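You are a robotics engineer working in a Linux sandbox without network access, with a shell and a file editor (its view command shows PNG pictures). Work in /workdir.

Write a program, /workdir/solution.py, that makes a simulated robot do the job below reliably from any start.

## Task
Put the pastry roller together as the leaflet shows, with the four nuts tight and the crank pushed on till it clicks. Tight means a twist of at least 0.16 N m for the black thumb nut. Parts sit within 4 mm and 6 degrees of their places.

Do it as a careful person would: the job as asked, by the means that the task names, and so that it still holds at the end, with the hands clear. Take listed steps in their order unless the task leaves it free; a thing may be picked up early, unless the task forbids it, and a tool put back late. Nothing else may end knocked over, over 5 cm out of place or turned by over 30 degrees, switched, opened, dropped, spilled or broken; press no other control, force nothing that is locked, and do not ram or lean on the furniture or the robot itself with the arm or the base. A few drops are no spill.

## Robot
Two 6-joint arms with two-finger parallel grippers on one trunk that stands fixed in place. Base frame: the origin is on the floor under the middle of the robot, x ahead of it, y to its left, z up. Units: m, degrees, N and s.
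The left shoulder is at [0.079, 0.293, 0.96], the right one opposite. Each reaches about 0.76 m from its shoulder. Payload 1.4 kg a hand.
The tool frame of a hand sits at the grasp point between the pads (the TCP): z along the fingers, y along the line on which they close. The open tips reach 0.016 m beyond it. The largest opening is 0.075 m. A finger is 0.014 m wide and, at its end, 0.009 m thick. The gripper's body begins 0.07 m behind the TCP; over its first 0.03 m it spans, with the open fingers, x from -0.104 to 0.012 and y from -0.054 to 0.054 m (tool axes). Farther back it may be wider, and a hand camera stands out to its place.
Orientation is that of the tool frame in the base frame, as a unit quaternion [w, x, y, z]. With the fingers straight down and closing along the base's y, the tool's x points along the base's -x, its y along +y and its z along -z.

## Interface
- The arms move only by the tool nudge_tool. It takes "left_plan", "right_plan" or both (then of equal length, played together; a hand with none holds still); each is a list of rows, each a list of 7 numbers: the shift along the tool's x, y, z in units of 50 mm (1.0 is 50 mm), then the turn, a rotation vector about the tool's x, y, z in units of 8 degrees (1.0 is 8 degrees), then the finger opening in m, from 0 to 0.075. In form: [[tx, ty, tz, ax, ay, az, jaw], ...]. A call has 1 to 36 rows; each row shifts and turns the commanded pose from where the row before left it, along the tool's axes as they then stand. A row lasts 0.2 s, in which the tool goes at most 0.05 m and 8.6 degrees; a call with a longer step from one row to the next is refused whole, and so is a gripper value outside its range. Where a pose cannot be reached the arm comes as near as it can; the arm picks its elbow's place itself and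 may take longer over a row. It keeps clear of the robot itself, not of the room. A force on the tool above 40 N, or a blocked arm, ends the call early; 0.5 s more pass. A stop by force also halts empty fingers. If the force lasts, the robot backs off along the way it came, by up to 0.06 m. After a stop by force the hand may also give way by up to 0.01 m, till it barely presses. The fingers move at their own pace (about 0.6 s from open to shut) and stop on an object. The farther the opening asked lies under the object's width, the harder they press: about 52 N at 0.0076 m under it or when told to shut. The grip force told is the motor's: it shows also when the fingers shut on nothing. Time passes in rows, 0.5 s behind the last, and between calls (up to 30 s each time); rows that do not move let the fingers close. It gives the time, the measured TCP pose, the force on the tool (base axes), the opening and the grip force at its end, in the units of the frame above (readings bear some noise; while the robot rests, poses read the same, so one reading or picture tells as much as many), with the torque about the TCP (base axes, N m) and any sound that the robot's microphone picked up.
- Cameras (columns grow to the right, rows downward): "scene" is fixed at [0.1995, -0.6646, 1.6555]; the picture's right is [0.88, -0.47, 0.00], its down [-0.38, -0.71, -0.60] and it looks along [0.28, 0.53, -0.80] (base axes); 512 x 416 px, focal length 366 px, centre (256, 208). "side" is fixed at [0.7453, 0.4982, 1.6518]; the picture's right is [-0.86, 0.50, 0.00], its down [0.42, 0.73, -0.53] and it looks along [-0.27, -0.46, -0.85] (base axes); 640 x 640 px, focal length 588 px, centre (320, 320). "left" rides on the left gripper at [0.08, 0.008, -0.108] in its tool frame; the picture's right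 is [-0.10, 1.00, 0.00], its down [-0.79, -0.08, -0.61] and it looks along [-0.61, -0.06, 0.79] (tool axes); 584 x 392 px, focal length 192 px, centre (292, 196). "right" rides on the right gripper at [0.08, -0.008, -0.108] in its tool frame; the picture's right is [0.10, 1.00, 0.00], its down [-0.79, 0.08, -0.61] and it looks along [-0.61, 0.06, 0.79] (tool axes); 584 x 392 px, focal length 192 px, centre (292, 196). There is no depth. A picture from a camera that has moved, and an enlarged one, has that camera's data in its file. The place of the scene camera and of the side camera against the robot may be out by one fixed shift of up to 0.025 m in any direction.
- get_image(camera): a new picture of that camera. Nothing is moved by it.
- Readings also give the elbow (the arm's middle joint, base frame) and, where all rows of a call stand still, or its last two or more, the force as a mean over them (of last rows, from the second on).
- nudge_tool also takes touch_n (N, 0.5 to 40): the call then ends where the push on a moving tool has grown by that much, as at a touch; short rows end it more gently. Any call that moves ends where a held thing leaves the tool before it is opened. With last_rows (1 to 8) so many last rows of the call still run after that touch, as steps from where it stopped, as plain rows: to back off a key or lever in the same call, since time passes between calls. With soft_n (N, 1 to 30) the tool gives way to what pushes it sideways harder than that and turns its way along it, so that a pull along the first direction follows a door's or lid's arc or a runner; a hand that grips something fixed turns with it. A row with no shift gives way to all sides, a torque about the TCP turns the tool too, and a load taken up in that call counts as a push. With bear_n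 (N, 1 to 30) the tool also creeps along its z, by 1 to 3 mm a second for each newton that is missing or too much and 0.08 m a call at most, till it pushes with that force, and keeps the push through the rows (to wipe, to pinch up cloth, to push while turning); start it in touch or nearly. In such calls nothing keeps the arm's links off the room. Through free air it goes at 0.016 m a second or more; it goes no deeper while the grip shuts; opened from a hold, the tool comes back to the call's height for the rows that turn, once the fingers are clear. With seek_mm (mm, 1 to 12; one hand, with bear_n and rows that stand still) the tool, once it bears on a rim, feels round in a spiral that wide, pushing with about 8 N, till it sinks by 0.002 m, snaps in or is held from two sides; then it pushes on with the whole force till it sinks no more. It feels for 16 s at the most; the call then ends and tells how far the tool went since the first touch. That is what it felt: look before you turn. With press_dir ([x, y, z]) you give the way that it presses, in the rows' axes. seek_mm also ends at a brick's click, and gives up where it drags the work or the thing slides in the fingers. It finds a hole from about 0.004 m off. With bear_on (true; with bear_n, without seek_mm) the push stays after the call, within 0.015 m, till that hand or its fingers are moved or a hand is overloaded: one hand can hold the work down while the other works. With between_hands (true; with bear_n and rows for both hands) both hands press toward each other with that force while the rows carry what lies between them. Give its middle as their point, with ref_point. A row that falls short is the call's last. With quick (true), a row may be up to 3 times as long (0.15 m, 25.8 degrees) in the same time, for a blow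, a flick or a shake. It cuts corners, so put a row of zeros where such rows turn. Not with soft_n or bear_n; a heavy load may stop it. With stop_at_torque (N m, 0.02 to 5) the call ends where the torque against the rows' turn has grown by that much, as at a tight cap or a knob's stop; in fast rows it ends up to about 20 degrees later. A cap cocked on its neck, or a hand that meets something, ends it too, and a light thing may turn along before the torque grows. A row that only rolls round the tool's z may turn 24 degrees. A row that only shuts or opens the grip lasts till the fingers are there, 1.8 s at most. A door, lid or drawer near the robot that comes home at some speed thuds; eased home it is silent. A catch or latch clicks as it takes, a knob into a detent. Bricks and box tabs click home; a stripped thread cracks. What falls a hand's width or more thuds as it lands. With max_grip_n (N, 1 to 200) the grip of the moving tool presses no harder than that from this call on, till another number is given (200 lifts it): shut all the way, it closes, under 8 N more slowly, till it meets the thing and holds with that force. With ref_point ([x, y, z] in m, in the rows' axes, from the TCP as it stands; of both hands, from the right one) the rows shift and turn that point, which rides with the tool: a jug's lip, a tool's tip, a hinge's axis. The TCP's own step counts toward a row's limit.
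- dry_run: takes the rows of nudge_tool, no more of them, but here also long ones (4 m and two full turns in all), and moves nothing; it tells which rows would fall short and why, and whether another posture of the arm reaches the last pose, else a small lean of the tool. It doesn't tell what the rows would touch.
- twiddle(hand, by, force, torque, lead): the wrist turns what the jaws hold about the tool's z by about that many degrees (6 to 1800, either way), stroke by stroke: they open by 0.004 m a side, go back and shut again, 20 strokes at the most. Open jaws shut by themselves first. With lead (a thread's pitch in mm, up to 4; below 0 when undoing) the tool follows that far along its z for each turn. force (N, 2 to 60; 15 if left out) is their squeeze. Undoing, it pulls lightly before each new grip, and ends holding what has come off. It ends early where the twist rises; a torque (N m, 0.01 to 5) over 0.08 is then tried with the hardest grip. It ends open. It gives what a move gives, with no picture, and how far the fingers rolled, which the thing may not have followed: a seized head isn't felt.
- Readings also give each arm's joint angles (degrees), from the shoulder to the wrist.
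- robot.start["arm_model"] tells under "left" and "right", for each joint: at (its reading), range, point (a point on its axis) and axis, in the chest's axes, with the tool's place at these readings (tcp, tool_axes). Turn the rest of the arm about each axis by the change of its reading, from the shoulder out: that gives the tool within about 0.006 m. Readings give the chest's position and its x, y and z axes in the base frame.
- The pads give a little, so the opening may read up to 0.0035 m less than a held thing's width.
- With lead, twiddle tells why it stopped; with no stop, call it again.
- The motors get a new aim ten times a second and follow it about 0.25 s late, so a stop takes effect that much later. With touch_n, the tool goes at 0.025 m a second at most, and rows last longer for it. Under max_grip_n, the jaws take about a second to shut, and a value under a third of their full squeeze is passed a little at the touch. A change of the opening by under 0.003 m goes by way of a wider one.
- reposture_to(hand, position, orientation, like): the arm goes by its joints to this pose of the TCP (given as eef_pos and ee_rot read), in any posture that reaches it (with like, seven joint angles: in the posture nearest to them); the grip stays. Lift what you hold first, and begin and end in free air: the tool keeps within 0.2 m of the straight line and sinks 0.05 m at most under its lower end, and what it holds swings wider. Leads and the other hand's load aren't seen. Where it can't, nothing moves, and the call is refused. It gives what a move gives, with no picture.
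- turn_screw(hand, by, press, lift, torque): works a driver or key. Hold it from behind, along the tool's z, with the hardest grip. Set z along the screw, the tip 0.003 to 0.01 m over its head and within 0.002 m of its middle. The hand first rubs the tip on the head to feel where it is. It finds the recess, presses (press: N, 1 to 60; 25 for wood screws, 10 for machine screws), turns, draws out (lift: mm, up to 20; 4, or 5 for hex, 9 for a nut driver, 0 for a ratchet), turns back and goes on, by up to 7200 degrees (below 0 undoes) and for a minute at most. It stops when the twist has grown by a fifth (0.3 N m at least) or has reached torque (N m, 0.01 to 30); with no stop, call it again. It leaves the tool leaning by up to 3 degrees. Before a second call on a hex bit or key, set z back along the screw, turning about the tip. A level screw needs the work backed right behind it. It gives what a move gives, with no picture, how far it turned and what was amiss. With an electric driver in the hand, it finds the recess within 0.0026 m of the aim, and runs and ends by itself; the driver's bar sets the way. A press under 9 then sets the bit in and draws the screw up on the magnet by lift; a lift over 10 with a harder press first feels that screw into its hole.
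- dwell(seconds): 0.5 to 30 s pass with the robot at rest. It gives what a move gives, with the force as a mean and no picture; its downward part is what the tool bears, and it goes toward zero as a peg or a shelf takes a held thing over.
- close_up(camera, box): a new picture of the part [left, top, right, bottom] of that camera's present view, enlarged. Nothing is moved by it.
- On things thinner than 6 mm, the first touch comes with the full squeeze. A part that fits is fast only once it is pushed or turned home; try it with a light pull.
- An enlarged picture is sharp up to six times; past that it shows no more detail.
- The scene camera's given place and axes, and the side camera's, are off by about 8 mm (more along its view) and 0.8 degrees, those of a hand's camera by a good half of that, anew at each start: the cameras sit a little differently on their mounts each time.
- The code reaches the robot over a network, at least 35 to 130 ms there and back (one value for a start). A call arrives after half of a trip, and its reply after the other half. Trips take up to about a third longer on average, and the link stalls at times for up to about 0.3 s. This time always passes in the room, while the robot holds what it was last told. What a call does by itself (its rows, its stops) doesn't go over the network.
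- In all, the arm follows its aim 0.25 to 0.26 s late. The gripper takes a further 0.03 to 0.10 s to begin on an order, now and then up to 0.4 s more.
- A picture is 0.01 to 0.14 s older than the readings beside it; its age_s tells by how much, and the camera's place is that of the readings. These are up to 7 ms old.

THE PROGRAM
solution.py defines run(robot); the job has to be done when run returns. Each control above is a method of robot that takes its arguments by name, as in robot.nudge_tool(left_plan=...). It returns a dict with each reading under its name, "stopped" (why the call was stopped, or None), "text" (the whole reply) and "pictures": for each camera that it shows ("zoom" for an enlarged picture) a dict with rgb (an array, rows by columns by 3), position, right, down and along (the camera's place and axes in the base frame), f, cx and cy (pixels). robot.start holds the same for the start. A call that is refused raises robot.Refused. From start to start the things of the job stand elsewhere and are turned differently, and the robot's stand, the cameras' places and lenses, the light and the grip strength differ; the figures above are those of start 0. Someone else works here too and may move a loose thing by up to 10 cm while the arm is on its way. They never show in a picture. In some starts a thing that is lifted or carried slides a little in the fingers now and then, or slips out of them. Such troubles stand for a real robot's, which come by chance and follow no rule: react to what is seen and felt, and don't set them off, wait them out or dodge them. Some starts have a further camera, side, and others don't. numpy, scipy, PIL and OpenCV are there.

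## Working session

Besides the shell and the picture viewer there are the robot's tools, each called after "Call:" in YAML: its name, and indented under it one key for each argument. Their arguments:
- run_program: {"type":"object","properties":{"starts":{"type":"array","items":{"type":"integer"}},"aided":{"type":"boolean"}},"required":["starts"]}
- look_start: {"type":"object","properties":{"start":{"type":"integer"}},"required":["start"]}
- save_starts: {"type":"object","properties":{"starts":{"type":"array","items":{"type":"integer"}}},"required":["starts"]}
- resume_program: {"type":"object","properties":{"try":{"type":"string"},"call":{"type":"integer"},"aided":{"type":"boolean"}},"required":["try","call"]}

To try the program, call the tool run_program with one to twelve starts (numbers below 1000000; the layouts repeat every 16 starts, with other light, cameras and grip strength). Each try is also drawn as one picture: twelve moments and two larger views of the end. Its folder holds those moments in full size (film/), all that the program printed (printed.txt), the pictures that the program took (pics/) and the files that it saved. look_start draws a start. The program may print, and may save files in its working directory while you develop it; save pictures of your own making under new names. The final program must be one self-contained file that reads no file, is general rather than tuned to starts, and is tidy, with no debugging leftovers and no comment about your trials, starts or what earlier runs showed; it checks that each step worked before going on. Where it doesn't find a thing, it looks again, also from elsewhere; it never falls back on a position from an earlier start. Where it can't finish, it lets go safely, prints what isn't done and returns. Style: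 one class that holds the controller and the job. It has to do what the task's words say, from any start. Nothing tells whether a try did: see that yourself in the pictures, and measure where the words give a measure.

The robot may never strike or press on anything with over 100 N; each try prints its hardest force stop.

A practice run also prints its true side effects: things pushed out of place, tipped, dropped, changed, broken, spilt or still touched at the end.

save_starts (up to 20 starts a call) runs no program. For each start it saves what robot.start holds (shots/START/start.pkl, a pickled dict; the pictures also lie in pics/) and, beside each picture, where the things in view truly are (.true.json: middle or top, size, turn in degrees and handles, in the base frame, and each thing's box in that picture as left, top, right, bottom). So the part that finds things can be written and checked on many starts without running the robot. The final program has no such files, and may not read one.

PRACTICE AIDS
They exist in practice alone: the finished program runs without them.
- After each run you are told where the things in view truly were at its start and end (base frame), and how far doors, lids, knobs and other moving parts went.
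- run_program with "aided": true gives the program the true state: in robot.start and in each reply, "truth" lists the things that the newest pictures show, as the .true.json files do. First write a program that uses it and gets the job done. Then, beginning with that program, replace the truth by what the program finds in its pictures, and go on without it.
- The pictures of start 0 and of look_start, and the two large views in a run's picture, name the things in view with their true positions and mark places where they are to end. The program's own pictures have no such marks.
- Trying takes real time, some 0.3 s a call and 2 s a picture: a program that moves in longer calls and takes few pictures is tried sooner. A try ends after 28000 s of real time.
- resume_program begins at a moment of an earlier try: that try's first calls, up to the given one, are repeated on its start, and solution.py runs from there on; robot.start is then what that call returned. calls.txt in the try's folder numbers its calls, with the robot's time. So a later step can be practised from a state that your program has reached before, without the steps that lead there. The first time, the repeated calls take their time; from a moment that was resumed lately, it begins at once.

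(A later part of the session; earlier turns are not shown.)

```bash
cd /workdir && wc -l src/*.py dev/wrap.py && cat src/a_geo.py
```

```text
   210 src/a_geo.py
   342 src/b_shape.py
   248 src/c_vis.py
   547 src/d_ctl.py
   139 src/e_plan.py
   274 src/f_act.py
    81 src/g_nut.py
    36 src/h_crank.py
    84 src/i_job.py
   127 dev/wrap.py
  2088 total
"""Puts the pastry roller together.

Every part is a small edge model that is fitted to the hand cameras' pictures.  The machine's
base doubles as the target on which the arms calibrate themselves.  Poses are 4 x 4 matrices in
metres, angles are in degrees, and the drawings of the parts are in millimetres.
"""
from types import SimpleNamespace as Record

import cv2
import numpy as np
from scipy.spatial import ConvexHull
from scipy.spatial.transform import Rotation

MM = 1e-3
X, Y, Z = range(3)
EX, EY, EZ = AXES = np.eye(3)
SIDE = {"left": 1, "right": -1}
norm = np.linalg.norm


# ------------------------------------------------------------------------------------ geometry

def unit(v):
    return v / (norm(v, axis=-1, keepdims=True) + 1e-12)


def shift(x=0.0, y=0.0, z=0.0):
    offset = np.stack(np.broadcast_arrays(x, y, z), -1)
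    pose = np.tile(np.eye(4), offset.shape[:-1] + (1, 1))
    pose[..., :3, 3] = offset
    return pose


def turn(axis, degrees):
    angle = np.radians(degrees)
    pose = np.tile(np.eye(4), np.shape(angle) + (1, 1))
    i, j = (axis + 1) % 3, (axis + 2) % 3
    pose[..., i, i] = pose[..., j, j] = np.cos(angle)
    pose[..., j, i], pose[..., i, j] = np.sin(angle), -np.sin(angle)
    return pose


def inv(pose):
    return np.linalg.inv(pose)


def origin(pose):
    return pose[..., :3, 3]


def act(pose, points):
    return points @ np.swapaxes(pose[..., :3, :3], -1, -2) + pose[..., None, :3, 3]


def twist(x):
    """The pose that belongs to a shift and a rotation vector in degrees."""
    x = np.asarray(x, float)
    pose = shift(x[..., 0], x[..., 1], x[..., 2])
    spin = Rotation.from_rotvec(x[..., 3:].reshape(-1, 3), degrees=True)
    pose[..., :3, :3] = spin.as_matrix().reshape(x.shape[:-1] + (3, 3))
    return pose


def untwist(pose):
    spin = Rotation.from_matrix(pose[..., :3, :3].reshape(-1, 3, 3)).as_rotvec(degrees=True)
    return np.concatenate([origin(pose), spin.reshape(pose.shape[:-2] + (3,))], -1)


def apart(a, b):
    """The distance and the angle between two poses."""
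    x = untwist(inv(a) @ b)
    return norm(x[..., :3], axis=-1), norm(x[..., 3:], axis=-1)


def miss(a, b, way=np.zeros(3)):
    """One measure (m) for the gap between two poses; it counts little along the given way."""
    gap, way = origin(a - b), unit(way)
    return np.hypot(norm(gap - 0.7 * way * (gap @ way)), 0.03 * np.radians(apart(a, b)[1]))


def between(a, b, fractions):
    return a @ twist(np.outer(fractions, untwist(inv(a) @ b)))


def spiral(width, count, turns=3):
    """Shifts in the x-y plane that circle out to the width and back."""
    phase = np.linspace(0, np.pi, count)
    radius = width * np.sin(phase)
    return shift(radius * np.cos(2 * turns * phase), radius * np.sin(2 * turns * phase))


def heading(pose):
    return np.degrees(np.arctan2(pose[..., 1, 0], pose[..., 0, 0]))


def around(pose, radius):
    """The square area (x0, x1, y0, y1) around a pose."""
    return (origin(pose)[:2, None] + [-radius, radius]).ravel()


def grid(*axes):
    return [a.ravel() for a in np.meshgrid(*axes, indexing="ij")]


def spread(shifts, turns, pose=np.eye(4), pivot=np.zeros(3)):
    """The covariance of a pose in its own axes, from deviations (mm, degrees) in outer axes."""
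    back = np.kron(np.eye(2), pose[:3, :3].T)
    back[:3, 3:] = np.radians(np.cross(pivot, pose[:3, :3]).T)
    return back @ np.diag(np.r_[np.ones(3) * shifts * MM, np.ones(3) * turns] ** 2) @ back.T


def ramp(value, none, full):
    return np.clip((value - none) / (full - none), 0, 1)


# ---------------------------------------------------------------------------------- kinematics

SHOULDER = {hand: np.array([0.06, 0.3 * side, 0.96]) for hand, side in SIDE.items()}
HIP, UPPER_ARM, FOREARM, WRIST, ELBOW_BEND = 0.02, 0.264, 0.2522, 0.074, 13.76
FLANGE_TO_TCP = shift(0.044, 0, 0.1663)
JOINT_LOW = np.array([-115, -80, 24, -87, -87, -118])
JOINT_HIGH = np.array([115, 116, 170, 87, 87, 118])
JOINT_FRICTION = np.array([0.17, 0.5, 0.38, 0.22, 0.22, 0.2])


def link_pitches(q):
    return np.cumsum(q[..., 1:4], -1) - [0, ELBOW_BEND, 0]


def forward(hand, q):
    """The tool's pose, the elbow and the wrist for the joint angles q."""
    swing = shift(*SHOULDER[hand]) @ turn(Z, q[..., 0]) @ shift(HIP)
    links = swing[..., None, :, :] @ turn(Y, link_pitches(q))
    lengths = np.array([[UPPER_ARM], [FOREARM], [WRIST]])
    joints = origin(swing)[..., None, :] + np.cumsum(links[..., :3, 2] * lengths, -2)
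    flange = links[..., 2, :, :] @ turn(X, q[..., 4]) @ turn(Z, q[..., 5])
    flange[..., :3, 3] = joints[..., 2, :]
    return flange @ FLANGE_TO_TCP, joints[..., 0, :], joints[..., 1, :]


def to_polar(q):
    """Joint angles as swing, the wrist's radius and height, pitch and the last two joints."""
    pitch = link_pitches(q)
    radius = np.sin(np.radians(pitch[..., :2])) @ [UPPER_ARM, FOREARM]
    height = np.cos(np.radians(pitch[..., :2])) @ [UPPER_ARM, FOREARM]
    return np.stack([q[..., 0], radius, height, pitch[..., 2], q[..., 4], q[..., 5]], -1)


def from_polar(p):
    swing, radius, height, pitch, lean, roll = np.moveaxis(p, -1, 0)
    fold = (radius ** 2 + height ** 2 - UPPER_ARM ** 2 - FOREARM ** 2) / (2 * UPPER_ARM * FOREARM)
    fold = np.arccos(np.clip(fold, -1, 1))
    shoulder = np.degrees(np.arctan2(radius, height)
                          - np.arctan2(FOREARM * np.sin(fold), UPPER_ARM + FOREARM * np.cos(fold)))
    elbow = np.degrees(fold) + ELBOW_BEND
    return np.stack([swing, shoulder, elbow, pitch - shoulder - elbow, lean, roll], -1)


def backward(hand, pose):
    """The joint angles for a pose of the tool; beyond the joints' limits if it is out of reach."""
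    flange = pose @ inv(FLANGE_TO_TCP)
    x, y, z = np.moveaxis(origin(flange) - SHOULDER[hand], -1, 0)
    swing = np.degrees(np.arctan2(y, x))
    m = turn(Z, -swing) @ flange
    pitch = np.arctan2(m[..., 0, 2], m[..., 2, 2]) % (2 * np.pi)
    lean = np.arcsin(np.clip(-m[..., 1, 2], -1, 1))
    roll = np.arctan2(m[..., 1, 0], m[..., 1, 1])
    return from_polar(np.stack([swing, np.hypot(x, y) - HIP - WRIST * np.sin(pitch),
                                z - WRIST * np.cos(pitch), *np.degrees([pitch, lean, roll])], -1))


def slack(q):
    """How far the tightest joint is from its limit."""
    return np.minimum(q - JOINT_LOW, JOINT_HIGH - q).min(-1)


def leeway(q):
    """The slack of the joints; an arm that is almost stretched out has little."""
    return np.minimum(slack(q), (q[..., 2] - 28) / 2)


def hanging(yaw, pitch=0.0, roll=0.0):
    """A tool that points down, then leans away from its camera's side by the pitch."""
    return turn(Z, yaw) @ turn(Y, 180 - np.asarray(pitch)) @ turn(X, roll)


# An arm's errors: joint offsets, sag of three links, place of its foot, place of its tool.
ARM_ERRORS = np.r_[0.7, 1.0, 1.5, 2.5, 1.7, 2.2, 0.4, 0.4, 0.4,
                   7 * MM, 4 * MM, 4 * MM, 0.6, 0.8, 0.5, 3 * MM, 3 * MM, 3 * MM, 0.4, 0.4, 0.4]


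def joint_errors(q, errors):
    sag = errors[..., 6:9] * np.sin(np.radians(link_pitches(q)))
    return errors[..., :6] + sag @ np.eye(6)[1:4]


def foot_error(hand, errors):
    return shift(*SHOULDER[hand]) @ twist(errors[..., 9:15]) @ shift(*-SHOULDER[hand])


def true_pose(hand, q, errors):
    tool = forward(hand, q + joint_errors(q, errors))[0]
    return foot_error(hand, errors) @ tool @ twist(errors[..., 15:])


def true_joints(hand, pose, errors):
    q = backward(hand, inv(foot_error(hand, errors)) @ pose @ inv(twist(errors[15:])))
    return q - joint_errors(q - errors[:6], errors)
```

```bash
cd /workdir && cat src/d_ctl.py
```

```text
# ------------------------------------------------------------------------------- the workplace

TABLE = 0.74                                 # first guess; the base's own height corrects it
BENCH = (0.15, 0.78, -0.68, 0.70)            # where parts are looked for: x0, x1, y0, y1
CELL, MAP_CORNER, MAP_SIZE = 2 * MM, np.array([-0.2, -0.9]), (580, 900)
MARGINS = np.array([1.5, 5, 12, 24]) * MM    # the grades of clearance
TRUNK = shape(box((-200, -420, 0), (140, 420, 850), step=None),
              *[rod((60, y, 0), (60, y, 1000), 75, step=None) for y in (300, -300)])
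# The robot itself keeps these balls around its hand (x, y, z, radius) off a box around its trunk.
GUARD_BALLS = np.array([(x, y * side, z, radius) for side in (1, -1) for x, y, z, radius in (
    (2, 56, -32, 41), (-15, 38, -87, 55), (-116, 63, -66, 30), (87, 6, -147, 42))]) * MM
GUARD_BOX = np.array([0.132, 0.42, 0.87])
KIT = {"cap": 2, "lower bearing": 2, "riser": 2, "pan": 1, "middle bearing": 2, "short roller": 2,
       "crank": 1, "nut": 4, "feed table": 1}    # both rollers look like the short one from afar
LIKELY, FOUND, SURE = 0.3, 0.36, 0.55        # merits of a part that is found in pictures
HOVER = 0.045 * EZ                           # from where a lying part is approached
LIFT = shift(*np.outer(HOVER, [0, 1]))
DETOUR = 16                                  # the cost above which a regrasp is considered
STRAIN = 30                                  # the cost above which a far part is drawn nearer
STROKE, STROKE_STEP = 210, 3                 # the longest turn of a nut in one grip, and its steps
THREAD, NUT_GAP = 1.25 * MM, 44 * MM
TIGHT = 0.36                                 # N m as read; well over the 0.16 N m that are asked for
NO_BLOCKS = np.zeros((0, 12, 4))


class Setback(Exception):
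    """A step did not work out; the thing, if one is named, has to be looked for anew."""

    def __init__(self, message, thing=None):
        super().__init__(message)
        self.thing = thing


def thing_at(kind, pose):
    """A thing in the workplace.

    Once it is built in, its seat is its pose in the base's frame; it is home when that is checked.
    """
    return Record(kind=kind, body=SHAPES[kind], pose=pose, seat=None, home=False, misses=0,
                  astray=False, missing=False)


class Assembler:
    """The controller of both arms and the job that they do."""

    def __init__(self, robot):
        self.robot = robot
        count = len(ARM_ERRORS)
        self.state = np.r_[np.zeros(2 * count), 0.42, 0, TABLE, 0]
        self.doubt = np.diag(np.r_[ARM_ERRORS, ARM_ERRORS, 0.3, 0.3, 0.03, 90] ** 2)
        self.arms = [Record(name=name, slots=slice(k * count, (k + 1) * count), way=np.zeros(6),
                            jaw=0.075, load=None, grip=None, mount=None, white=np.ones(3))
                     for k, name in enumerate(SIDE)]
        self.base = thing_at("base", None)
        self.base.missing = True
        self.things = []
        self.far, self.level, self.clicked = 0.62, None, False
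        self.read(robot.start)
        for arm in self.arms:
            arm.aim = arm.q

    # -------------------------------------------------------------------------------- the arms

    def read(self, reply):
        self.reply = reply
        self.clicked |= "snap" in str(reply.get("heard"))
        for arm in self.arms:
            a, mirror = reply[arm.name + "_joint angles"], -SIDE[arm.name]
            arm.q = np.array([mirror * a[0], a[1], a[3], a[4], mirror * (a[5] - 90), mirror * a[6]])
            arm.gap = reply[arm.name + "_finger_gap"]

    def pose(self, arm, q=None):
        return true_pose(arm.name, arm.q if q is None else q, self.state[arm.slots])

    def joints(self, arm, pose):
        return true_joints(arm.name, pose, self.state[arm.slots])

    def send(self, arm, aims, jaws=None, **options):
        """Plays one row for each of the aims; tells whether all of them ran."""
        jaws = np.broadcast_to(arm.jaw if jaws is None else jaws, len(aims))
        for first in range(0, len(aims), 36):
            part = aims[first:first + 36]
            poses = forward(arm.name, np.r_[[arm.aim], part])[0]
            rows = untwist(inv(poses[:-1]) @ poses[1:]) / np.repeat([0.05, 8], 3)
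            rows = np.c_[rows, jaws[first:first + 36]]
            self.read(self.robot.nudge_tool(**{arm.name + "_plan": rows.tolist()}, **options))
            arm.aim, arm.jaw = part[-1], rows[-1, 6]
            if self.reply["stopped"] or "out of reach" in self.reply["text"]:
                arm.aim, arm.way = arm.q, np.zeros(6)
                return False
        return True

    def follow(self, arm, path, pace=0.035, free=True, rest=0, **options):
        """Moves along a path of joint angles at a pace (m a row), leading the joints' friction."""
        path = np.array(path)
        tools = forward(arm.name, path)[0]
        length, angle = apart(tools[:-1], tools[1:])
        pace = np.broadcast_to(pace, len(path))[1:]
        clock = np.r_[0, np.cumsum(np.maximum(length / pace, angle / np.minimum(6.3, 400 * pace)))]
        ticks = np.linspace(0, clock[-1], int(np.ceil(clock[-1] + 1e-6)) + 1)[1:]
        if len(ticks) > 3:
            ticks = np.r_[ticks[:-1], clock[-1] - 0.3, clock[-1]]
        rows = np.stack([np.interp(ticks, clock, joint) for joint in path.T], 1)
        offset = arm.aim - path[0] - JOINT_FRICTION * arm.way
        aims, turning = [], path[0]
        for q in rows:
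            moves = (q - turning) * arm.way > 0
            moves |= np.abs(q - turning) > 0.07
            arm.way = np.where(moves, np.sign(q - turning), arm.way)
            turning = np.where(moves, q, turning)
            aims.append(turning + offset + JOINT_FRICTION * arm.way)
        done = self.send(arm, np.array(aims + aims[-1:] * rest), **options)
        if done and free:
            arm.aim = arm.q + JOINT_FRICTION * arm.way
        return done

    def straight(self, arm, start, goal):
        distance, angle = apart(start, goal)
        count = 2 + int(max(distance / 0.005, angle / 2))
        return self.joints(arm, between(start, goal, np.linspace(0, 1, count)))

    def glide(self, arm, goal, pace=0.015, start=None, **options):
        """Moves the tool along a straight line."""
        path = self.straight(arm, self.pose(arm) if start is None else start, goal)
        return self.follow(arm, np.clip(path, JOINT_LOW - 2, JOINT_HIGH + 2), pace, **options)

    def settle(self, arm, goal, within, way=np.zeros(3), tries=4):
        """Corrects the tool's pose in free air till the readings agree with the goal."""
        for _ in range(tries):
            if miss(self.pose(arm), goal, way) < within or not self.glide(arm, goal):
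                break

    def set_jaws(self, arm, opening, **options):
        rows = 2 + int(abs(opening - arm.gap) / 0.03)
        return self.send(arm, np.tile(arm.aim, (rows, 1)), opening, **options)

    # ----------------------------------------------------------------------------- clear paths

    def standing(self, without=None):
        return [t for t in self.things
                if t is not without and not any(t is arm.load for arm in self.arms)]

    def relief(self, floor=0.025, without=None):
        """Height maps of the workplace, one for each grade of clearance."""
        standing = self.standing(without)
        bodies = [(t.body, t.pose) for t in standing] + [(TRUNK, np.eye(4))]
        solids = [act(pose, corners) for body, pose in bodies for corners in body.solids]
        heights = np.zeros(MAP_SIZE, np.float32)
        for corners in sorted(solids, key=lambda c: c[:, 2].max()):
            cells = np.round((corners[:, 1::-1] - MAP_CORNER[::-1]) / CELL * 16).astype(np.int32)
            cv2.fillConvexPoly(heights, cv2.convexHull(cells), float(corners[:, 2].max()), shift=4)
        # Beyond the farthest part stand other things, the tall leaflet among them.
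        self.far = max([self.far] + [act(t.pose, t.body.corners)[:, 0].max() for t in standing])
        beyond = MAP_CORNER[0] + CELL * np.arange(MAP_SIZE[0])[:, None] - self.far - 0.025
        heights = np.maximum(heights, self.table() + np.maximum(
            0.16 if self.level is None else floor, np.where(beyond > 0, 2.5 * beyond, -1)))
        discs = [cv2.getStructuringElement(cv2.MORPH_ELLIPSE, (2 * int(m / CELL) + 1,) * 2)
                 for m in MARGINS]
        return np.stack([cv2.dilate(heights.astype(np.float32), disc) + margin
                         for disc, margin in zip(discs, MARGINS)], -1)

    def table(self):
        return self.state[-2]

    @staticmethod
    def sunk(relief, points):
        """How deep a cloud of points lies in each of the height maps."""
        cells = ((points[..., :2] - MAP_CORNER) / CELL + 0.5).astype(int)
        i, j = cells[..., 0].clip(0, MAP_SIZE[0] - 1), cells[..., 1].clip(0, MAP_SIZE[1] - 1)
        return (relief[i, j] - points[..., 2:]).max(-2)

    def shortfall(self, arm, relief, q, gap, load=None):
        """How much higher hand, forearm and load (points in the tool's frame) have to be for
        each grade of clearance."""
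        read, elbow, wrist = forward(arm.name, q)
        forearm = wrist[..., None, :] + np.linspace(0, 0.8, 18)[:, None] * (elbow - wrist)[..., None, :]
        hand = act(self.pose(arm, q), hand_skin(gap) if load is None else np.r_[hand_skin(gap), load])
        rims = self.table() + 0.014 - hand[..., :len(PALM_SKIN), 2].min(-1, keepdims=True)
        beyond = np.abs(act(read, GUARD_BALLS[:, :3])) - GUARD_BOX
        overhang = (GUARD_BALLS[:, 3:] + MARGINS) ** 2 - (beyond[..., :2].clip(0) ** 2).sum(-1)[..., None]
        guard = np.where(overhang > 0, np.sqrt(np.abs(overhang)) - beyond[..., 2:], -1).max(-2)
        return np.maximum(np.maximum(self.sunk(relief, hand), np.maximum(guard, rims)),
                          self.sunk(relief, forearm - 0.035 * EZ)[..., [2, 2, 3, 3]])

    def clearance(self, *arguments):
        """How many of the margins are kept; 0 is a collision."""
        return (self.shortfall(*arguments) < 0).sum(-1)

    def load_skin(self, arm):
        return None if arm.load is None else act(arm.grip, arm.load.body.skin)

    def route(self, arm, goal, relief):
        """The lowest clear path to the goal's joint angles, and the clearance along it."""
        gap, load = max(arm.gap, arm.jaw), self.load_skin(arm)
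        ends, best = to_polar(np.array([arm.q, goal])), (-np.inf, None, None)
        reach = UPPER_ARM + FOREARM - 0.004
        for rise, pull in zip(*grid((-1, 0, 0.03, 0.06, 0.1, 0.15, 0.21), (0, 0.06))):
            vias = ends - [0, pull, 0, 0, 0, 0]
            vias[:, 2] = np.maximum(vias[:, 2], min(0.38, ends[:, 2].max() + rise))
            vias[:, 1] = np.clip(vias[:, 1], 0.14, np.sqrt(reach ** 2 - vias[:, 2] ** 2))
            corners = [ends[0], *(vias if rise >= 0 or pull else []), ends[1]]
            path = [ends[:1]]
            for a, b in zip(corners, corners[1:]):
                count = 1 + int(norm((b - a) * [0.008, 1, 1, 0.004, 0.004, 0.002]) / 0.011)
                path.append(np.linspace(a, b, count + 1)[1:])
            limits = np.minimum(JOINT_LOW, arm.q), np.maximum(JOINT_HIGH, arm.q)
            path = np.clip(from_polar(np.concatenate(path)), *limits)
            grades = self.clearance(arm, relief, path, gap, load)
            places = origin(self.pose(arm, path))
            wanted = np.minimum(*(grades[k] + norm(places - places[k], axis=1) // 0.035
                                  for k in (0, -1))).clip(0, len(MARGINS))
            merit = -np.sum(np.maximum(0, wanted - grades) * np.where(grades, 1, 100))
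            if merit > best[0]:
                best = merit, path, grades
            if merit == 0:
                break
        return best[1:] if best[0] > -100 else (None, None)

    def travel(self, arm, goal, relief=None):
        """Takes the arm to the goal's joint angles, the other one being out of the way."""
        for other in self.arms:
            if other is not arm and np.abs(other.q - self.rest_joints(other)).max() > 12:
                self.drive(other, self.rest_joints(other), self.relief())
        return self.drive(arm, goal, self.relief() if relief is None else relief)

    def drive(self, arm, goal, relief):
        path, grades = self.route(arm, goal, relief)
        if path is None:
            return False
        return self.follow(arm, path, np.array([0.01, 0.01, 0.015, 0.025, 0.038])[grades], rest=1)

    @staticmethod
    def rest_joints(arm):
        return np.array([50 * SIDE[arm.name], -10, 112, 74, 0, 0])

    # -------------------------------------------------------------------------------- pictures

    def photo(self, arm, box=None):
        """A picture of the arm's camera, enlarged to the box if one is given."""
        reply = (self.robot.get_image(camera=arm.name) if box is None else
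                 self.robot.close_up(camera=arm.name, box=[float(b) for b in box]))
        data = next(iter(reply["pictures"].values()))
        rgb = np.asarray(data["rgb"])
        picture = Record(arm=arm, q=arm.q, gap=arm.gap, rgb=rgb, f=data["f"], white=arm.white,
                         centre=np.array([data["cx"], data["cy"]]) - 0.5, colours=None,
                         smooth=cv2.GaussianBlur(rgb.astype(np.float32), (0, 0), 0.7))
        if arm.mount is None:
            camera = shift(*data["position"])
            camera[:3, :3] = np.c_[data["right"], data["down"], data["along"]]
            arm.mount = twist(untwist(inv(forward(arm.name, arm.q)[0]) @ camera))
            arm.f, arm.size = picture.f, rgb.shape[1::-1]
        return self.register(picture)

    def register(self, picture):
        """Places a picture by the present calibration."""
        picture.tool = self.pose(picture.arm, picture.q)
        picture.pose = picture.tool @ picture.arm.mount
        picture.blocks = np.concatenate([planes_at(PALM, picture.tool)[:2]] + [
            planes_at(FINGER, picture.tool @ finger) for finger in finger_poses(picture.gap)]
            + [TRUNK.planes[:1]])
        return picture

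    def photo_of(self, arm, points, border=0.02):
        """A picture enlarged to just show the points with a border around them."""
        size = np.array(arm.size)
        camera = Record(pose=self.pose(arm) @ arm.mount, f=arm.f, centre=size / 2)
        padded = points[:, None] + border * np.r_[AXES, -AXES]
        pixels = project(camera, padded.reshape(-1, 3)).clip(0, size)
        half = size / 2 * np.clip((np.ptp(pixels, axis=0) / size).max(), 1 / 6, 1)
        middle = np.clip((pixels.min(0) + pixels.max(0)) / 2, half, size - half)
        return self.photo(arm, np.r_[middle - half, middle + half] if half[0] < 0.48 * size[0] else None)

    def viewpoints(self, arm, target, distance, relief):
        """Yields joint angles from which the camera looks down on the target, best first."""
        yaw, pitch, roll, farther = grid(np.arange(-120, 121, 15), np.arange(-40, 51, 7.5),
< truncated lines 276-286 >
... > 3:
                yield q[k], cost[k]

    def look_at(self, arm, target, distance, unlike=()):
        """Brings the camera over the target, in a posture unlike the given ones."""
        relief = self.relief()
        views = self.viewpoints(arm, target, distance, relief)
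        if len(unlike):
            views = sorted(views, key=lambda view: view[1] - min(
                min(50, norm((view[0] - q) * [1, 1, 1, 1, 1, 0.5])) for q in unlike))
        return any(self.travel(arm, q, relief) for (q, _), _ in zip(views, range(4)))

    # ----------------------------------------------------------------------------- calibration

    def calibrate_mount(self, arm):
        """Finds the camera's place on the hand from the fingers, and its colour cast."""
        picture = self.photo(arm, (146, 150, 438, 346))
        picture.blocks, fingers = NO_BLOCKS, fingers_shape(arm.gap)
        doubt = spread(np.array([4, 4, 8]), 0.3, inv(arm.mount))
        starts = arm.mount[:3, :3] @ np.array(grid((-6, 0, 6), (-6, 0, 6), (-6, 6))) * MM
        best = max((fit(fingers, start, [picture], doubt, (3, 1.5, 0.7, 0.3), mean=picture.tool)
                    for start in picture.tool @ shift(*starts)), key=lambda found: found.score)
        if best.score > 0.5:
            arm.mount = inv(best.pose) @ picture.pose
        backs = np.stack(grid([7 * MM], (arm.gap / 2 + 6 * MM) * np.array([1, -1]),
                              np.linspace(-35, -15, 20) * MM), 1)
        grey = np.median(sample(picture.smooth, project(picture, act(best.pose, backs))[None])[0], 0)
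        arm.white = (grey / grey.mean()).astype(np.float32)
        return best.score > 0.5

    def base_pose(self, state):
        return shift(*np.moveaxis(state[..., -4:-1], -1, 0)) @ turn(Z, state[..., -1])

    def sight_base(self, pictures, widths=(3, 1.5, 0.7, 0.4), starts=()):
        """Fits the base in pictures from one posture and updates the calibration with that.

        Gives the base's pose as the hand has to take it in this posture, or None.
        """
        arm, q = pictures[0].arm, pictures[0].q
        tool, base = self.register(pictures[0]).tool, self.base_pose(self.state)
        for picture in pictures[1:]:
            self.register(picture)
        nudges = np.r_[ARM_ERRORS, ARM_ERRORS, MM, MM, MM, 1] * 0.01
        states = self.state + np.diag(nudges)
        seen = inv(base) @ tool @ inv(true_pose(arm.name, q, states[:, arm.slots]))
        slopes = untwist(seen @ self.base_pose(states)).T / nudges
        wobble = slopes[:, arm.slots][:, -6:]
        self.doubt[-4:, -4:] += np.diag([0.2 * MM, 0.2 * MM, 0, 0.05]) ** 2
        doubt = slopes @ self.doubt @ slopes.T + wobble @ spread(0.8, 0.15) @ wobble.T
        built = [t for t in self.things if t.home and t.kind in BLOCKS]
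        body = combined([(self.base.body, np.eye(4))] + [(t.body, t.seat) for t in built])
        found = max((fit(body, start, pictures, doubt, widths, self.blocks(self.base, *built), base)
                     for start in (starts if len(starts) else [base])), key=lambda f: f.score)
        if found.score < 0.3 or found.share < 0.08:
            return None
        gain = self.doubt @ slopes.T @ inv(doubt)
        left = inv(inv(doubt) + found.information) + spread(0.2, 0.03)
        self.state = self.state + gain @ untwist(inv(base) @ found.pose)
        self.doubt = self.doubt - gain @ (doubt - left) @ gain.T
        self.base.pose = self.base_pose(self.state)
        for thing in self.things:
            if thing.home:
                thing.pose = self.base.pose @ thing.seat
        return self.pose(arm, q) @ inv(tool) @ found.pose

    def find_base(self, arm):
        """Searches for the base from several places; gives the picture that shows it."""
        body, rest = self.base.body, shift(z=self.table())
        known = [] if self.base.pose is None else [origin(self.base.pose)[:2]]
        for x, y in known + [(0.42, y * SIDE[arm.name]) for y in (0.12, -0.1, 0.35)]:
            self.look_at(arm, (x, y, self.table()), 0.42)
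            for glimpse in sweep(body, rest, self.photo(arm), BENCH, 1):
                if norm(origin(glimpse)[:2] - (x, y)) > 0.04:
                    self.look_at(arm, origin(glimpse), 0.42)
                picture = self.photo_of(arm, act(glimpse, body.corners), 0.05)
                starts = sweep(body, rest, picture, around(glimpse, 0.1), 1)
                if starts and self.base.missing:
                    self.state[-4:-2], self.state[-1] = origin(starts[0])[:2], heading(starts[0])
                    self.doubt[-4:, -4:] += np.diag([0.05, 0.05, 0, 20]) ** 2
                if starts and self.sight_base([picture], (10, 7, 4, 2, 1), starts) is not None:
                    self.base.missing = False
                    return picture
        raise Setback("the base was not found", self.base)

    def calibrate(self):
        """Has each arm look at the base in several postures."""
        prior, pictures = self.doubt.copy(), []
        for arm in self.arms[::-1]:
            self.set_jaws(arm, 0.075)
            self.photo(arm)
            self.look_at(arm, (0.42, 0.12 * SIDE[arm.name], self.table()), 0.42)
            self.calibrate_mount(arm)
            own = [self.find_base(arm)]
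            for _ in range(4):
                middle = origin(self.base.pose) + 0.04 * EZ
                self.look_at(arm, middle, 0.34, [picture.q for picture in own])
                own.append(self.photo_of(arm, act(self.base.pose, self.base.body.corners)))
                self.sight_base(own[-1:], (10, 6, 3, 1.5, 0.7))
            pictures += own
        self.doubt = prior
        for picture in pictures:
            self.sight_base([picture])
        self.things.append(self.base)

    # ----------------------------------------------------------------------- finding the parts

    def blocks(self, thing, *excepted):
        """The solids of the other things that may hide this one."""
        others = [(arm.load, self.pose(arm) @ arm.grip) for arm in self.arms if arm.load is not None]
        others += [(t, t.pose) for t in self.standing() if t.kind not in ("tray", "cradle")]
        return np.concatenate([NO_BLOCKS] + [
            planes_at(t.body, pose) for t, pose in others if norm(origin(pose - thing.pose)) < 0.25
            and not any(t is other for other in (thing, *excepted))])

    def judge(self, thing, pictures, doubt):
        """Rates a supposed part by all the pictures, and takes its pose from the clearest one."""
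        total, weights, clearest, start = 0.0, 0.0, 0.0, thing.pose
        for picture in pictures:
            if in_view(picture, act(start, thing.body.corners)).mean() < 0.45:
                continue
            blocks = self.blocks(thing)
            found = fit(thing.body, start, [picture], spread(*doubt, start), (4, 2.5, 1.5, 0.8), blocks)
            merit = found.score * (0.5 + 0.5 * colour_match(thing.body, found.pose, picture, blocks))
            total, weights = total + merit * found.share ** 2, weights + found.share ** 2
            clearness = merit * found.share * picture.f / norm(origin(picture.pose - start)) ** 0.5
            if clearness > clearest:
                thing.pose, clearest = found.pose, clearness
        thing.merit = total / (weights + 0.25)
        return thing

    @staticmethod
    def overlaps(thing, others):
        body = thing.body
        core = act(thing.pose, 0.75 * body.skin + 0.25 * body.skin.mean(0))
        width = np.ptp(body.corners, axis=0)[:2].min()
        return any(norm(origin(other.pose - thing.pose)) < 0.8 * width if other.kind == thing.kind else
                   (planes_at(other.body, other.pose) @ np.c_[core, np.ones(len(core))].T
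                    < 2 * MM).all(1).any(0).mean() > 0.15 for other in others)

    def search(self, kind, count, pictures, area=BENCH, astray=False):
        """The likeliest parts of a kind that the pictures show besides the known things.

        Parts that have gone astray may lie on any side, and aslant on top of something.
        """
        body, tried, chosen = SHAPES[kind], [], []
        doubt = np.array([(7, 7, 7), (6, 6, 6)] if astray else [(7, 7, 2.5), (1, 1, 5)])
        for rest, _ in rests(kind)[:None if astray else 1]:
            for picture in pictures:
                for start in sweep(body, shift(z=self.table() + 2 * MM) @ rest, picture, area, count + 1):
                    found = fit(body, start, [picture], spread(*doubt, start), (4, 2.5, 1.5, 0.8))
                    thing = thing_at(kind, found.pose)
                    if found.score < 0.42 or self.overlaps(thing, self.things + [
                            t for t in chosen if t.merit > SURE and not astray]):
                        continue
                    tried.append(self.judge(thing, pictures, doubt))
                    chosen = []
                    for thing in sorted(tried, key=lambda t: -t.merit):
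                        if thing.merit > LIKELY and not self.overlaps(thing, chosen):
                            chosen.append(thing)
                if sum(thing.merit > SURE for thing in chosen) >= count:
                    break
        return chosen[:count]

    def find_trays(self, pictures):
        """Finds the trays as grey rectangles on the table."""
        step, yaws, scores = 5 * MM, np.arange(-90, 90, 3), []
        xs, ys = (np.arange(0, size * CELL, step) + corner for size, corner in zip(MAP_SIZE, MAP_CORNER))
        points = np.stack(grid(xs, ys, [self.table() + TRAY_RIM * MM]), 1)
        grey = sum(in_view(picture, points).reshape(len(xs), -1) * (sample(
            colour_maps(picture)[TIN], project(picture, points).reshape(len(xs), -1, 2)) - 0.5)
            for picture in pictures).clip(-0.5, 0.5)
        around_middle = np.stack(grid(*[np.arange(-50, 51) * step] * 2, [0]), 1)
        for yaw in yaws:
            beyond = (np.abs(act(turn(Z, -yaw), around_middle)) - TRAY * MM)[:, :2].max(1)
            rim = np.where(np.abs(beyond) < 0.025, -np.sign(beyond), 0).reshape(101, 101)
            scores.append(cv2.filter2D(grey, -1, rim / np.abs(rim).sum()))
        scores = np.array(scores) * ((xs > BENCH[0]) & (xs < BENCH[1]))[:, None]
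        for _ in range(2):
            k, i, j = np.unravel_index(scores.argmax(), scores.shape)
            if scores[k, i, j] > 0.25:
                tray = thing_at("tray", shift(xs[i], ys[j], self.table()) @ turn(Z, yaws[k]))
                tray.pose = fit(tray.body, tray.pose, pictures, spread(np.array([5, 5, 0.01]), np.array(
                    [0.01, 0.01, 2])), (5, 3.5, 2.5), self.blocks(tray)).pose
                self.things.append(tray)
            scores[:, np.hypot(xs[:, None] - xs[i], ys - ys[j]) < 0.3] = 0

    def loose(self, *kinds):
        return [t for t in self.things if t.kind in kinds and t.seat is None]

    def nearer_arm(self, point):
        return self.arms[int(point[1] < 0)]

    def name_roller(self, roller):
        """Tells from a close look which way round a roller lies, and how long its shaft is."""
        arm = self.nearer_arm(origin(roller.pose))
        self.look_at(arm, origin(roller.pose), 0.27)
        picture = self.photo_of(arm, act(roller.pose, roller.body.corners), 0.03)
        roller.pose = max((locate(roller.body, pose, picture, spread(np.array([7, 5, 3]), 2), NO_BLOCKS)
                           for pose in roller.pose @ turn(Z, [0, 180])), key=lambda f: f.merit).pose
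        stub = shape(rod((85, 0, 0), (100, 0, 0), 6, ends=(False, True), step=1))
        roller.stub = fit(stub, roller.pose, [picture], spread(0.7, 0.3), (1.2, 0.7)).score

    def overview(self, offset=0.0):
        """Pictures that cover the whole bench."""
        pictures = []
        for x, y in ((0.29, 0.2), (0.29, 0.47), (0.46, 0.47), (0.63, 0.47), (0.63, 0.2), (0.46, 0.2),
                     (0.29, -0.07), (0.29, -0.33), (0.46, -0.33), (0.63, -0.33), (0.63, -0.07), (0.46, -0.07)):
            arm = self.nearer_arm((x, y))
            if self.look_at(arm, (x, y + origin(self.base.pose)[1] + offset, self.table()), 0.4):
                pictures.append(self.photo(arm, (146, 0, 438, 196)))
        return pictures

    def survey(self):
        """Finds the parts and the trays, and marks the level ground between them."""
        pictures = []
        for offset in (0, 0.09, -0.09):
            pictures = self.overview(offset) + pictures
            for kind, count in KIT.items():
                if len(self.loose(kind)) < count:
                    self.things += self.search(kind, count - len(self.loose(kind)), pictures)
            if len(self.loose(*KIT)) == sum(KIT.values()):
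                break
        else:
            raise Setback("some of the parts were not found")
        self.find_trays(pictures)
        for thing in self.loose(*KIT):
            thing.pose = shift(z=-self.footing(thing)) @ thing.pose
        self.far, level = 0.0, np.zeros(MAP_SIZE, np.uint8)
        bounds = self.loose("base", "tray") if len(self.loose("tray")) == 2 else self.things
        corners = np.concatenate([act(t.pose, t.body.corners) for t in bounds])[:, 1::-1]
        cells = np.round((corners - MAP_CORNER[::-1]) / CELL).astype(np.int32)
        self.level = cv2.fillConvexPoly(level, cv2.convexHull(cells), 1) > 0
        rollers = self.loose("short roller")
        for roller in rollers:
            self.name_roller(roller)
            self.things.append(thing_at("cradle", roller.pose))
        longer = max(rollers, key=lambda roller: roller.stub)
        longer.kind, longer.body = "long roller", SHAPES["long roller"]

    def refind(self, thing, guesses=()):
        """Looks for a part that was moved or dropped: at some guesses, around its last place, and
        then everywhere."""
        self.things = [t for t in self.things if t is not thing]
        spot, pictures = np.r_[origin(thing.pose)[:2], self.table() + 0.03], []
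        arm = self.nearer_arm(spot)
        for _ in range(3):
            if self.look_at(arm, spot, 0.33, [picture.q for picture in pictures]):
                pictures.append(self.photo_of(arm, spot[None], 0.14))
        found = [self.judge(thing_at(thing.kind, pose), pictures, (6, 5))
                 for pose in (thing.pose, *guesses)]
        found = [t for t in found if t.merit > FOUND and not self.overlaps(t, self.things)]
        found += self.search(thing.kind, 1, pictures, around(thing.pose, 0.2), astray=True)
        for offset in (0, 0.09):
            if all(t.merit < FOUND + 0.1 for t in found):
                pictures += self.overview(offset)
                found += self.search(thing.kind, 1, pictures, astray=True)
        self.things.append(thing)
        if found:
            best = max(found, key=lambda t: t.merit)
            thing.pose = fit(thing.body, best.pose, pictures, spread(8, 6), (4, 2.5, 1.5),
                             self.blocks(best, thing)).pose
            thing.missing, thing.astray = False, True
```

```bash
cd /workdir && sed -n 272,290p src/d_ctl.py; cat src/e_plan.py
```

```text
    def viewpoints(self, arm, target, distance, relief):
        """Yields joint angles from which the camera looks down on the target, best first."""
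        yaw, pitch, roll, farther = grid(np.arange(-120, 121, 15), np.arange(-40, 51, 7.5),
                                         (-30, -20, -10, 0, 10, 20, 30), (1, 1.2))
        sight = np.array([-0.19, 0, 0.98])
        tools = (shift(*target) @ hanging(yaw, pitch, roll)
                 @ shift(*(-origin(arm.mount) - np.outer(farther * distance, sight)).T))
        q = self.joints(arm, tools)
        slant = np.degrees(np.arccos(-tools[:, 2, :3] @ sight))
        cost = (0.7 * np.abs(slant - 15) + 0.2 * np.abs(yaw) + 0.2 * np.abs(roll) + 40 * farther
                + 0.05 * np.abs(q - arm.q).max(1))
        usable = np.flatnonzero(slack(q) > 3)
        for k in usable[np.argsort(cost[usable])][:400]:
            if self.clearance(arm, relief, q[k], max(arm.gap, arm.jaw), self.load_skin(arm)) > 3:
                yield q[k], cost[k]

    def look_at(self, arm, target, distance, unlike=()):
        """Brings the camera over the target, in a posture unlike the given ones."""

    # -------------------------------------------------------------------------------- planning

    def rate(self, arm, tools, gaps, floors, costs, relief, moves=LIFT, drop=0.0, closing=None):
        """Chooses from each row of tool poses the cheapest, counting reach and clearance in.

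        The moves have to be within reach as well.  Gives the costs (infinite where none will do),
        the columns, and how much higher than its pose the tool has to stop (up to the drop).
        """
        size = tools.shape[:2]
        gaps, floors, costs = (np.broadcast_to(a, size).copy() for a in (gaps, floors, costs))
        tips = (tools[..., 2, :] @ [0, 0, 16 * MM, 1] - np.abs(tools[..., 2, 0]) * 7 * MM
                - np.abs(tools[..., 2, 1]) * (gaps / 2 + 5 * MM)) - floors - 2.4 * MM
        live = np.nonzero(np.isfinite(costs) & (tools[..., 2, 2] < -0.5) & (tips > -drop))
        q, room = np.zeros(size + (6,)), np.zeros(size)
        for part in zip(*(np.array_split(index, 1 + len(index) // 20000) for index in live)):
            moved = self.joints(arm, moves[:, None] @ tools[part])
            q[part], room[part] = moved[0], leeway(moved).min(0)
        costs += np.where(room > 2, 4 * ramp(room, 14, 2), np.inf) + 3 * ramp(tips, 4.6 * MM, 0)
        costs += 5 * np.arccos(np.clip(-tools[..., 2, 2], -1, 1)) ** 2
        best = Record(costs=np.full(size[0], np.inf), columns=np.zeros(size[0], int),
                      lifts=np.zeros(size[0]))
        order, width = np.argsort(costs), 50 if size[0] == 1 else 1
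        for first in range(0, min(size[1], 40 * width), width):
            rows, ranks = np.nonzero(np.take_along_axis(costs, order[:, first:first + width], 1)
                                     < best.costs[:, None] - (first > 4 * width) * 3)
            columns = order[rows, first + ranks]
            lifts = np.maximum(self.shortfall(arm, relief, q[rows, columns], gaps[rows, columns]),
                               -tips[rows, columns, None]).clip(0)
            if closing is not None:
                fingers = hand_skin(closing.widths[columns])[:, len(PALM_SKIN):]
                lifts = np.maximum(lifts, self.sunk(closing.relief, act(
                    tools[rows, columns], fingers))[:, [0, 0, 1, 1]])
            totals = (costs[rows, columns][:, None] + [7, 2, 0.6, 0]
                      + np.where(lifts > drop, np.inf, lifts / 0.006))
            for row, column, total, lift in zip(rows, columns, totals, lifts):
                if total.min() < best.costs[row]:
                    best.costs[row], best.columns[row] = total.min(), column
                    best.lifts[row] = lift[total.argmin()]
        return best

    def rate_places(self, arm, kind, places, hold, relief):
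        """For each of the holds: the best of the places to put a part."""
        return self.rate(arm, places.poses @ hold.poses[:, None], hold.widths[:, None] + 9 * MM,
                         act(places.poses, SHAPES[kind].corners)[..., 2].min(1),
                         places.costs + hold.costs[:, None], relief, places.moves, places.drop)

    def plan_pick(self, arm, thing, places, relief, near=None):
        """The cheapest grasp by which the arm can take a thing and put it to one of the places;
        preferably near a given pose."""
        poses = thing.pose @ spins(thing.kind)
        hold = holds(thing.kind, poses)
        onward = self.rate_places(arm, thing.kind, places, hold, relief).costs
        # A far part may have to be taken askew; the closing fingers then turn it.
        askew = len(poses) == 1
        spin, index, yaw, roll, room = grid(
            np.arange(len(poses)), np.flatnonzero(np.isfinite(onward)),
            (0, 15, -15, 30, -30, 45, -45) if askew else [0],
            (0, 8, -8, 16, -16, 24, -24) if askew or thing.kind == "nut" else [0], (12 * MM, 20 * MM))
        if not len(index):
            return Record(cost=np.inf)
        pads = poses[spin] @ hold.poses[index] @ shift(z=PAD)
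        centres = shift(*origin(pads).T)
        tilts = twist(np.c_[np.zeros((len(roll), 3)), unit(np.cross(EZ, pads[:, :3, 1])) * roll[:, None]])
        tools = centres @ turn(Z, yaw) @ tilts @ inv(centres) @ pads @ shift(z=-PAD)
        gaps = np.minimum(0.075, hold.widths[index] / np.cos(np.radians(yaw)) + room
                          + 0.02 * np.tan(np.radians(np.abs(yaw) + np.abs(roll) / 2)))
        costs = onward[index] + np.abs(yaw) / 5 + np.abs(roll) / 2 - room / 0.008
        if near is not None:
            distance, angle = apart(near, tools)
            costs += np.minimum(3, distance / 0.01 + angle / 10)
        closing = Record(relief=self.relief(-1, thing) + 2.5 * MM * thing.misses, widths=hold.widths[index])
        best = self.rate(arm, tools[None], gaps, act(thing.pose, thing.body.corners)[:, 2].min(),
                         costs, relief, closing=closing)
        k = best.columns[0]
        return Record(cost=best.costs[0], arm=arm, thing=thing, places=places, tool=tools[k],
                      gap=gaps[k], width=hold.widths[index[k]], skew=abs(yaw[k]) + abs(roll[k]),
                      grip=inv(spins(thing.kind)[spin[k]] @ hold.poses[index[k]]))

    def plan_place(self, arm, places):
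        """The pose in which to let go of the load, at the cheapest of the places, or None."""
        hold = Record(poses=inv(arm.grip)[None], widths=np.array([arm.width]), costs=np.zeros(1))
        best = self.rate_places(arm, arm.load.kind, places, hold, self.relief(floor=-1))
        if np.isfinite(best.costs[0]):
            return shift(z=best.lifts[0]) @ places.poses[best.columns[0]]

    def places_of(self, seat):
        moves = shift(*np.outer(seat.way_in, [0, 1]))
        if seat.kind == "nut":
            moves = np.r_[moves, seat.pose @ turn(Z, [40, -40]) @ inv(seat.pose)]
        return Record(poses=self.base.pose @ seat.poses, costs=np.zeros(len(seat.poses)),
                      moves=self.base.pose @ moves @ inv(self.base.pose), drop=seat.drop)

    def stands(self, thing, places, relief):
        """Free places on the table from which a thing is a step nearer to its places."""
        kind, ways = thing.kind, rests(thing.kind)
        present = max(ways, key=lambda way: abs(way[0][2, :3] @ thing.pose[2, :3] + 0.01))[1]
        rest, turns = max((way for way in ways if way[1] < max(present, 1)), key=lambda way: way[1])
        x, y, yaw = grid(np.arange(0.22, 0.6, 0.015), np.arange(-0.6, 0.6, 0.015),
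                         np.arange(0, 360, 15) if kind != "nut" or turns else [0])
        poses = shift(x, y, self.ground(x, y)) @ turn(Z, yaw) @ rest
        points = act(poses, thing.body.skin[::max(1, len(thing.body.skin) // 50)])
        i, j = np.moveaxis(((points[..., :2] - MAP_CORNER) / CELL + 0.5).astype(int), -1, 0)
        costs = np.where((self.level[i, j] & (relief[i, j, 2] < self.table())).all(1), 0, np.inf)
        costs += 2 * (relief[i, j, 3] > self.table()).any(1)
        for end in (thing.pose, places.poses[0]):
            costs += 2 * (norm(origin(poses - end)[:, :2], axis=1) / 0.3) ** 2
        chosen = np.argsort(costs - np.random.default_rng(0).gumbel(0, 2.5, len(costs)))[:200]
        poses, costs = poses[chosen], costs[chosen]
        if not turns:
            hold, onward = holds(kind, rest @ spins(kind)), []
            tools = (poses[:, None, None] @ spins(kind)[::2, None] @ hold.poses).reshape(len(poses), -1, 4, 4)
            for arm in self.arms:
                ahead = self.rate_places(arm, kind, places, hold, relief).costs
                onward.append(self.rate(arm, tools, np.resize(hold.widths, tools.shape[1]) + 0.02,
                                        self.table(), np.resize(ahead, tools.shape[1]), relief).costs)
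            costs = costs + np.min(onward, 0)
        best = np.argsort(costs)[:len(costs) // (2 if len(spins(kind)) > 1 else 1)]
        poses = (poses[best, None] @ spins(kind)).reshape(-1, 4, 4)
        return Record(poses=poses, costs=np.repeat(costs[best], len(spins(kind))), moves=LIFT,
                      drop=8 * MM)

    def ground(self, x, y):
        """The height of the table, or of a tray's floor."""
        points, heights = np.c_[x, y, 0 * x], self.table() + 0 * x
        for tray in self.loose("tray"):
            within = (np.abs(act(inv(tray.pose), points)) < TRAY * MM)[:, :2].all(1)
            heights = heights + TRAY_FLOOR * MM * within
        return heights

    def plan_fetch(self, things, places):
        """The best grasp of any of the things, for their places or else for a stand on the way."""
        relief = self.relief(floor=-1)
        plans = [self.plan_pick(arm, thing, places, relief) for thing in things for arm in self.arms]
        if min(plan.cost for plan in plans) > DETOUR:
            for thing in things:
                stands = self.stands(thing, places, relief)
                plans += [self.plan_pick(arm, thing, stands, relief) for arm in self.arms]
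        return min(plans, key=lambda plan: plan.cost)
```

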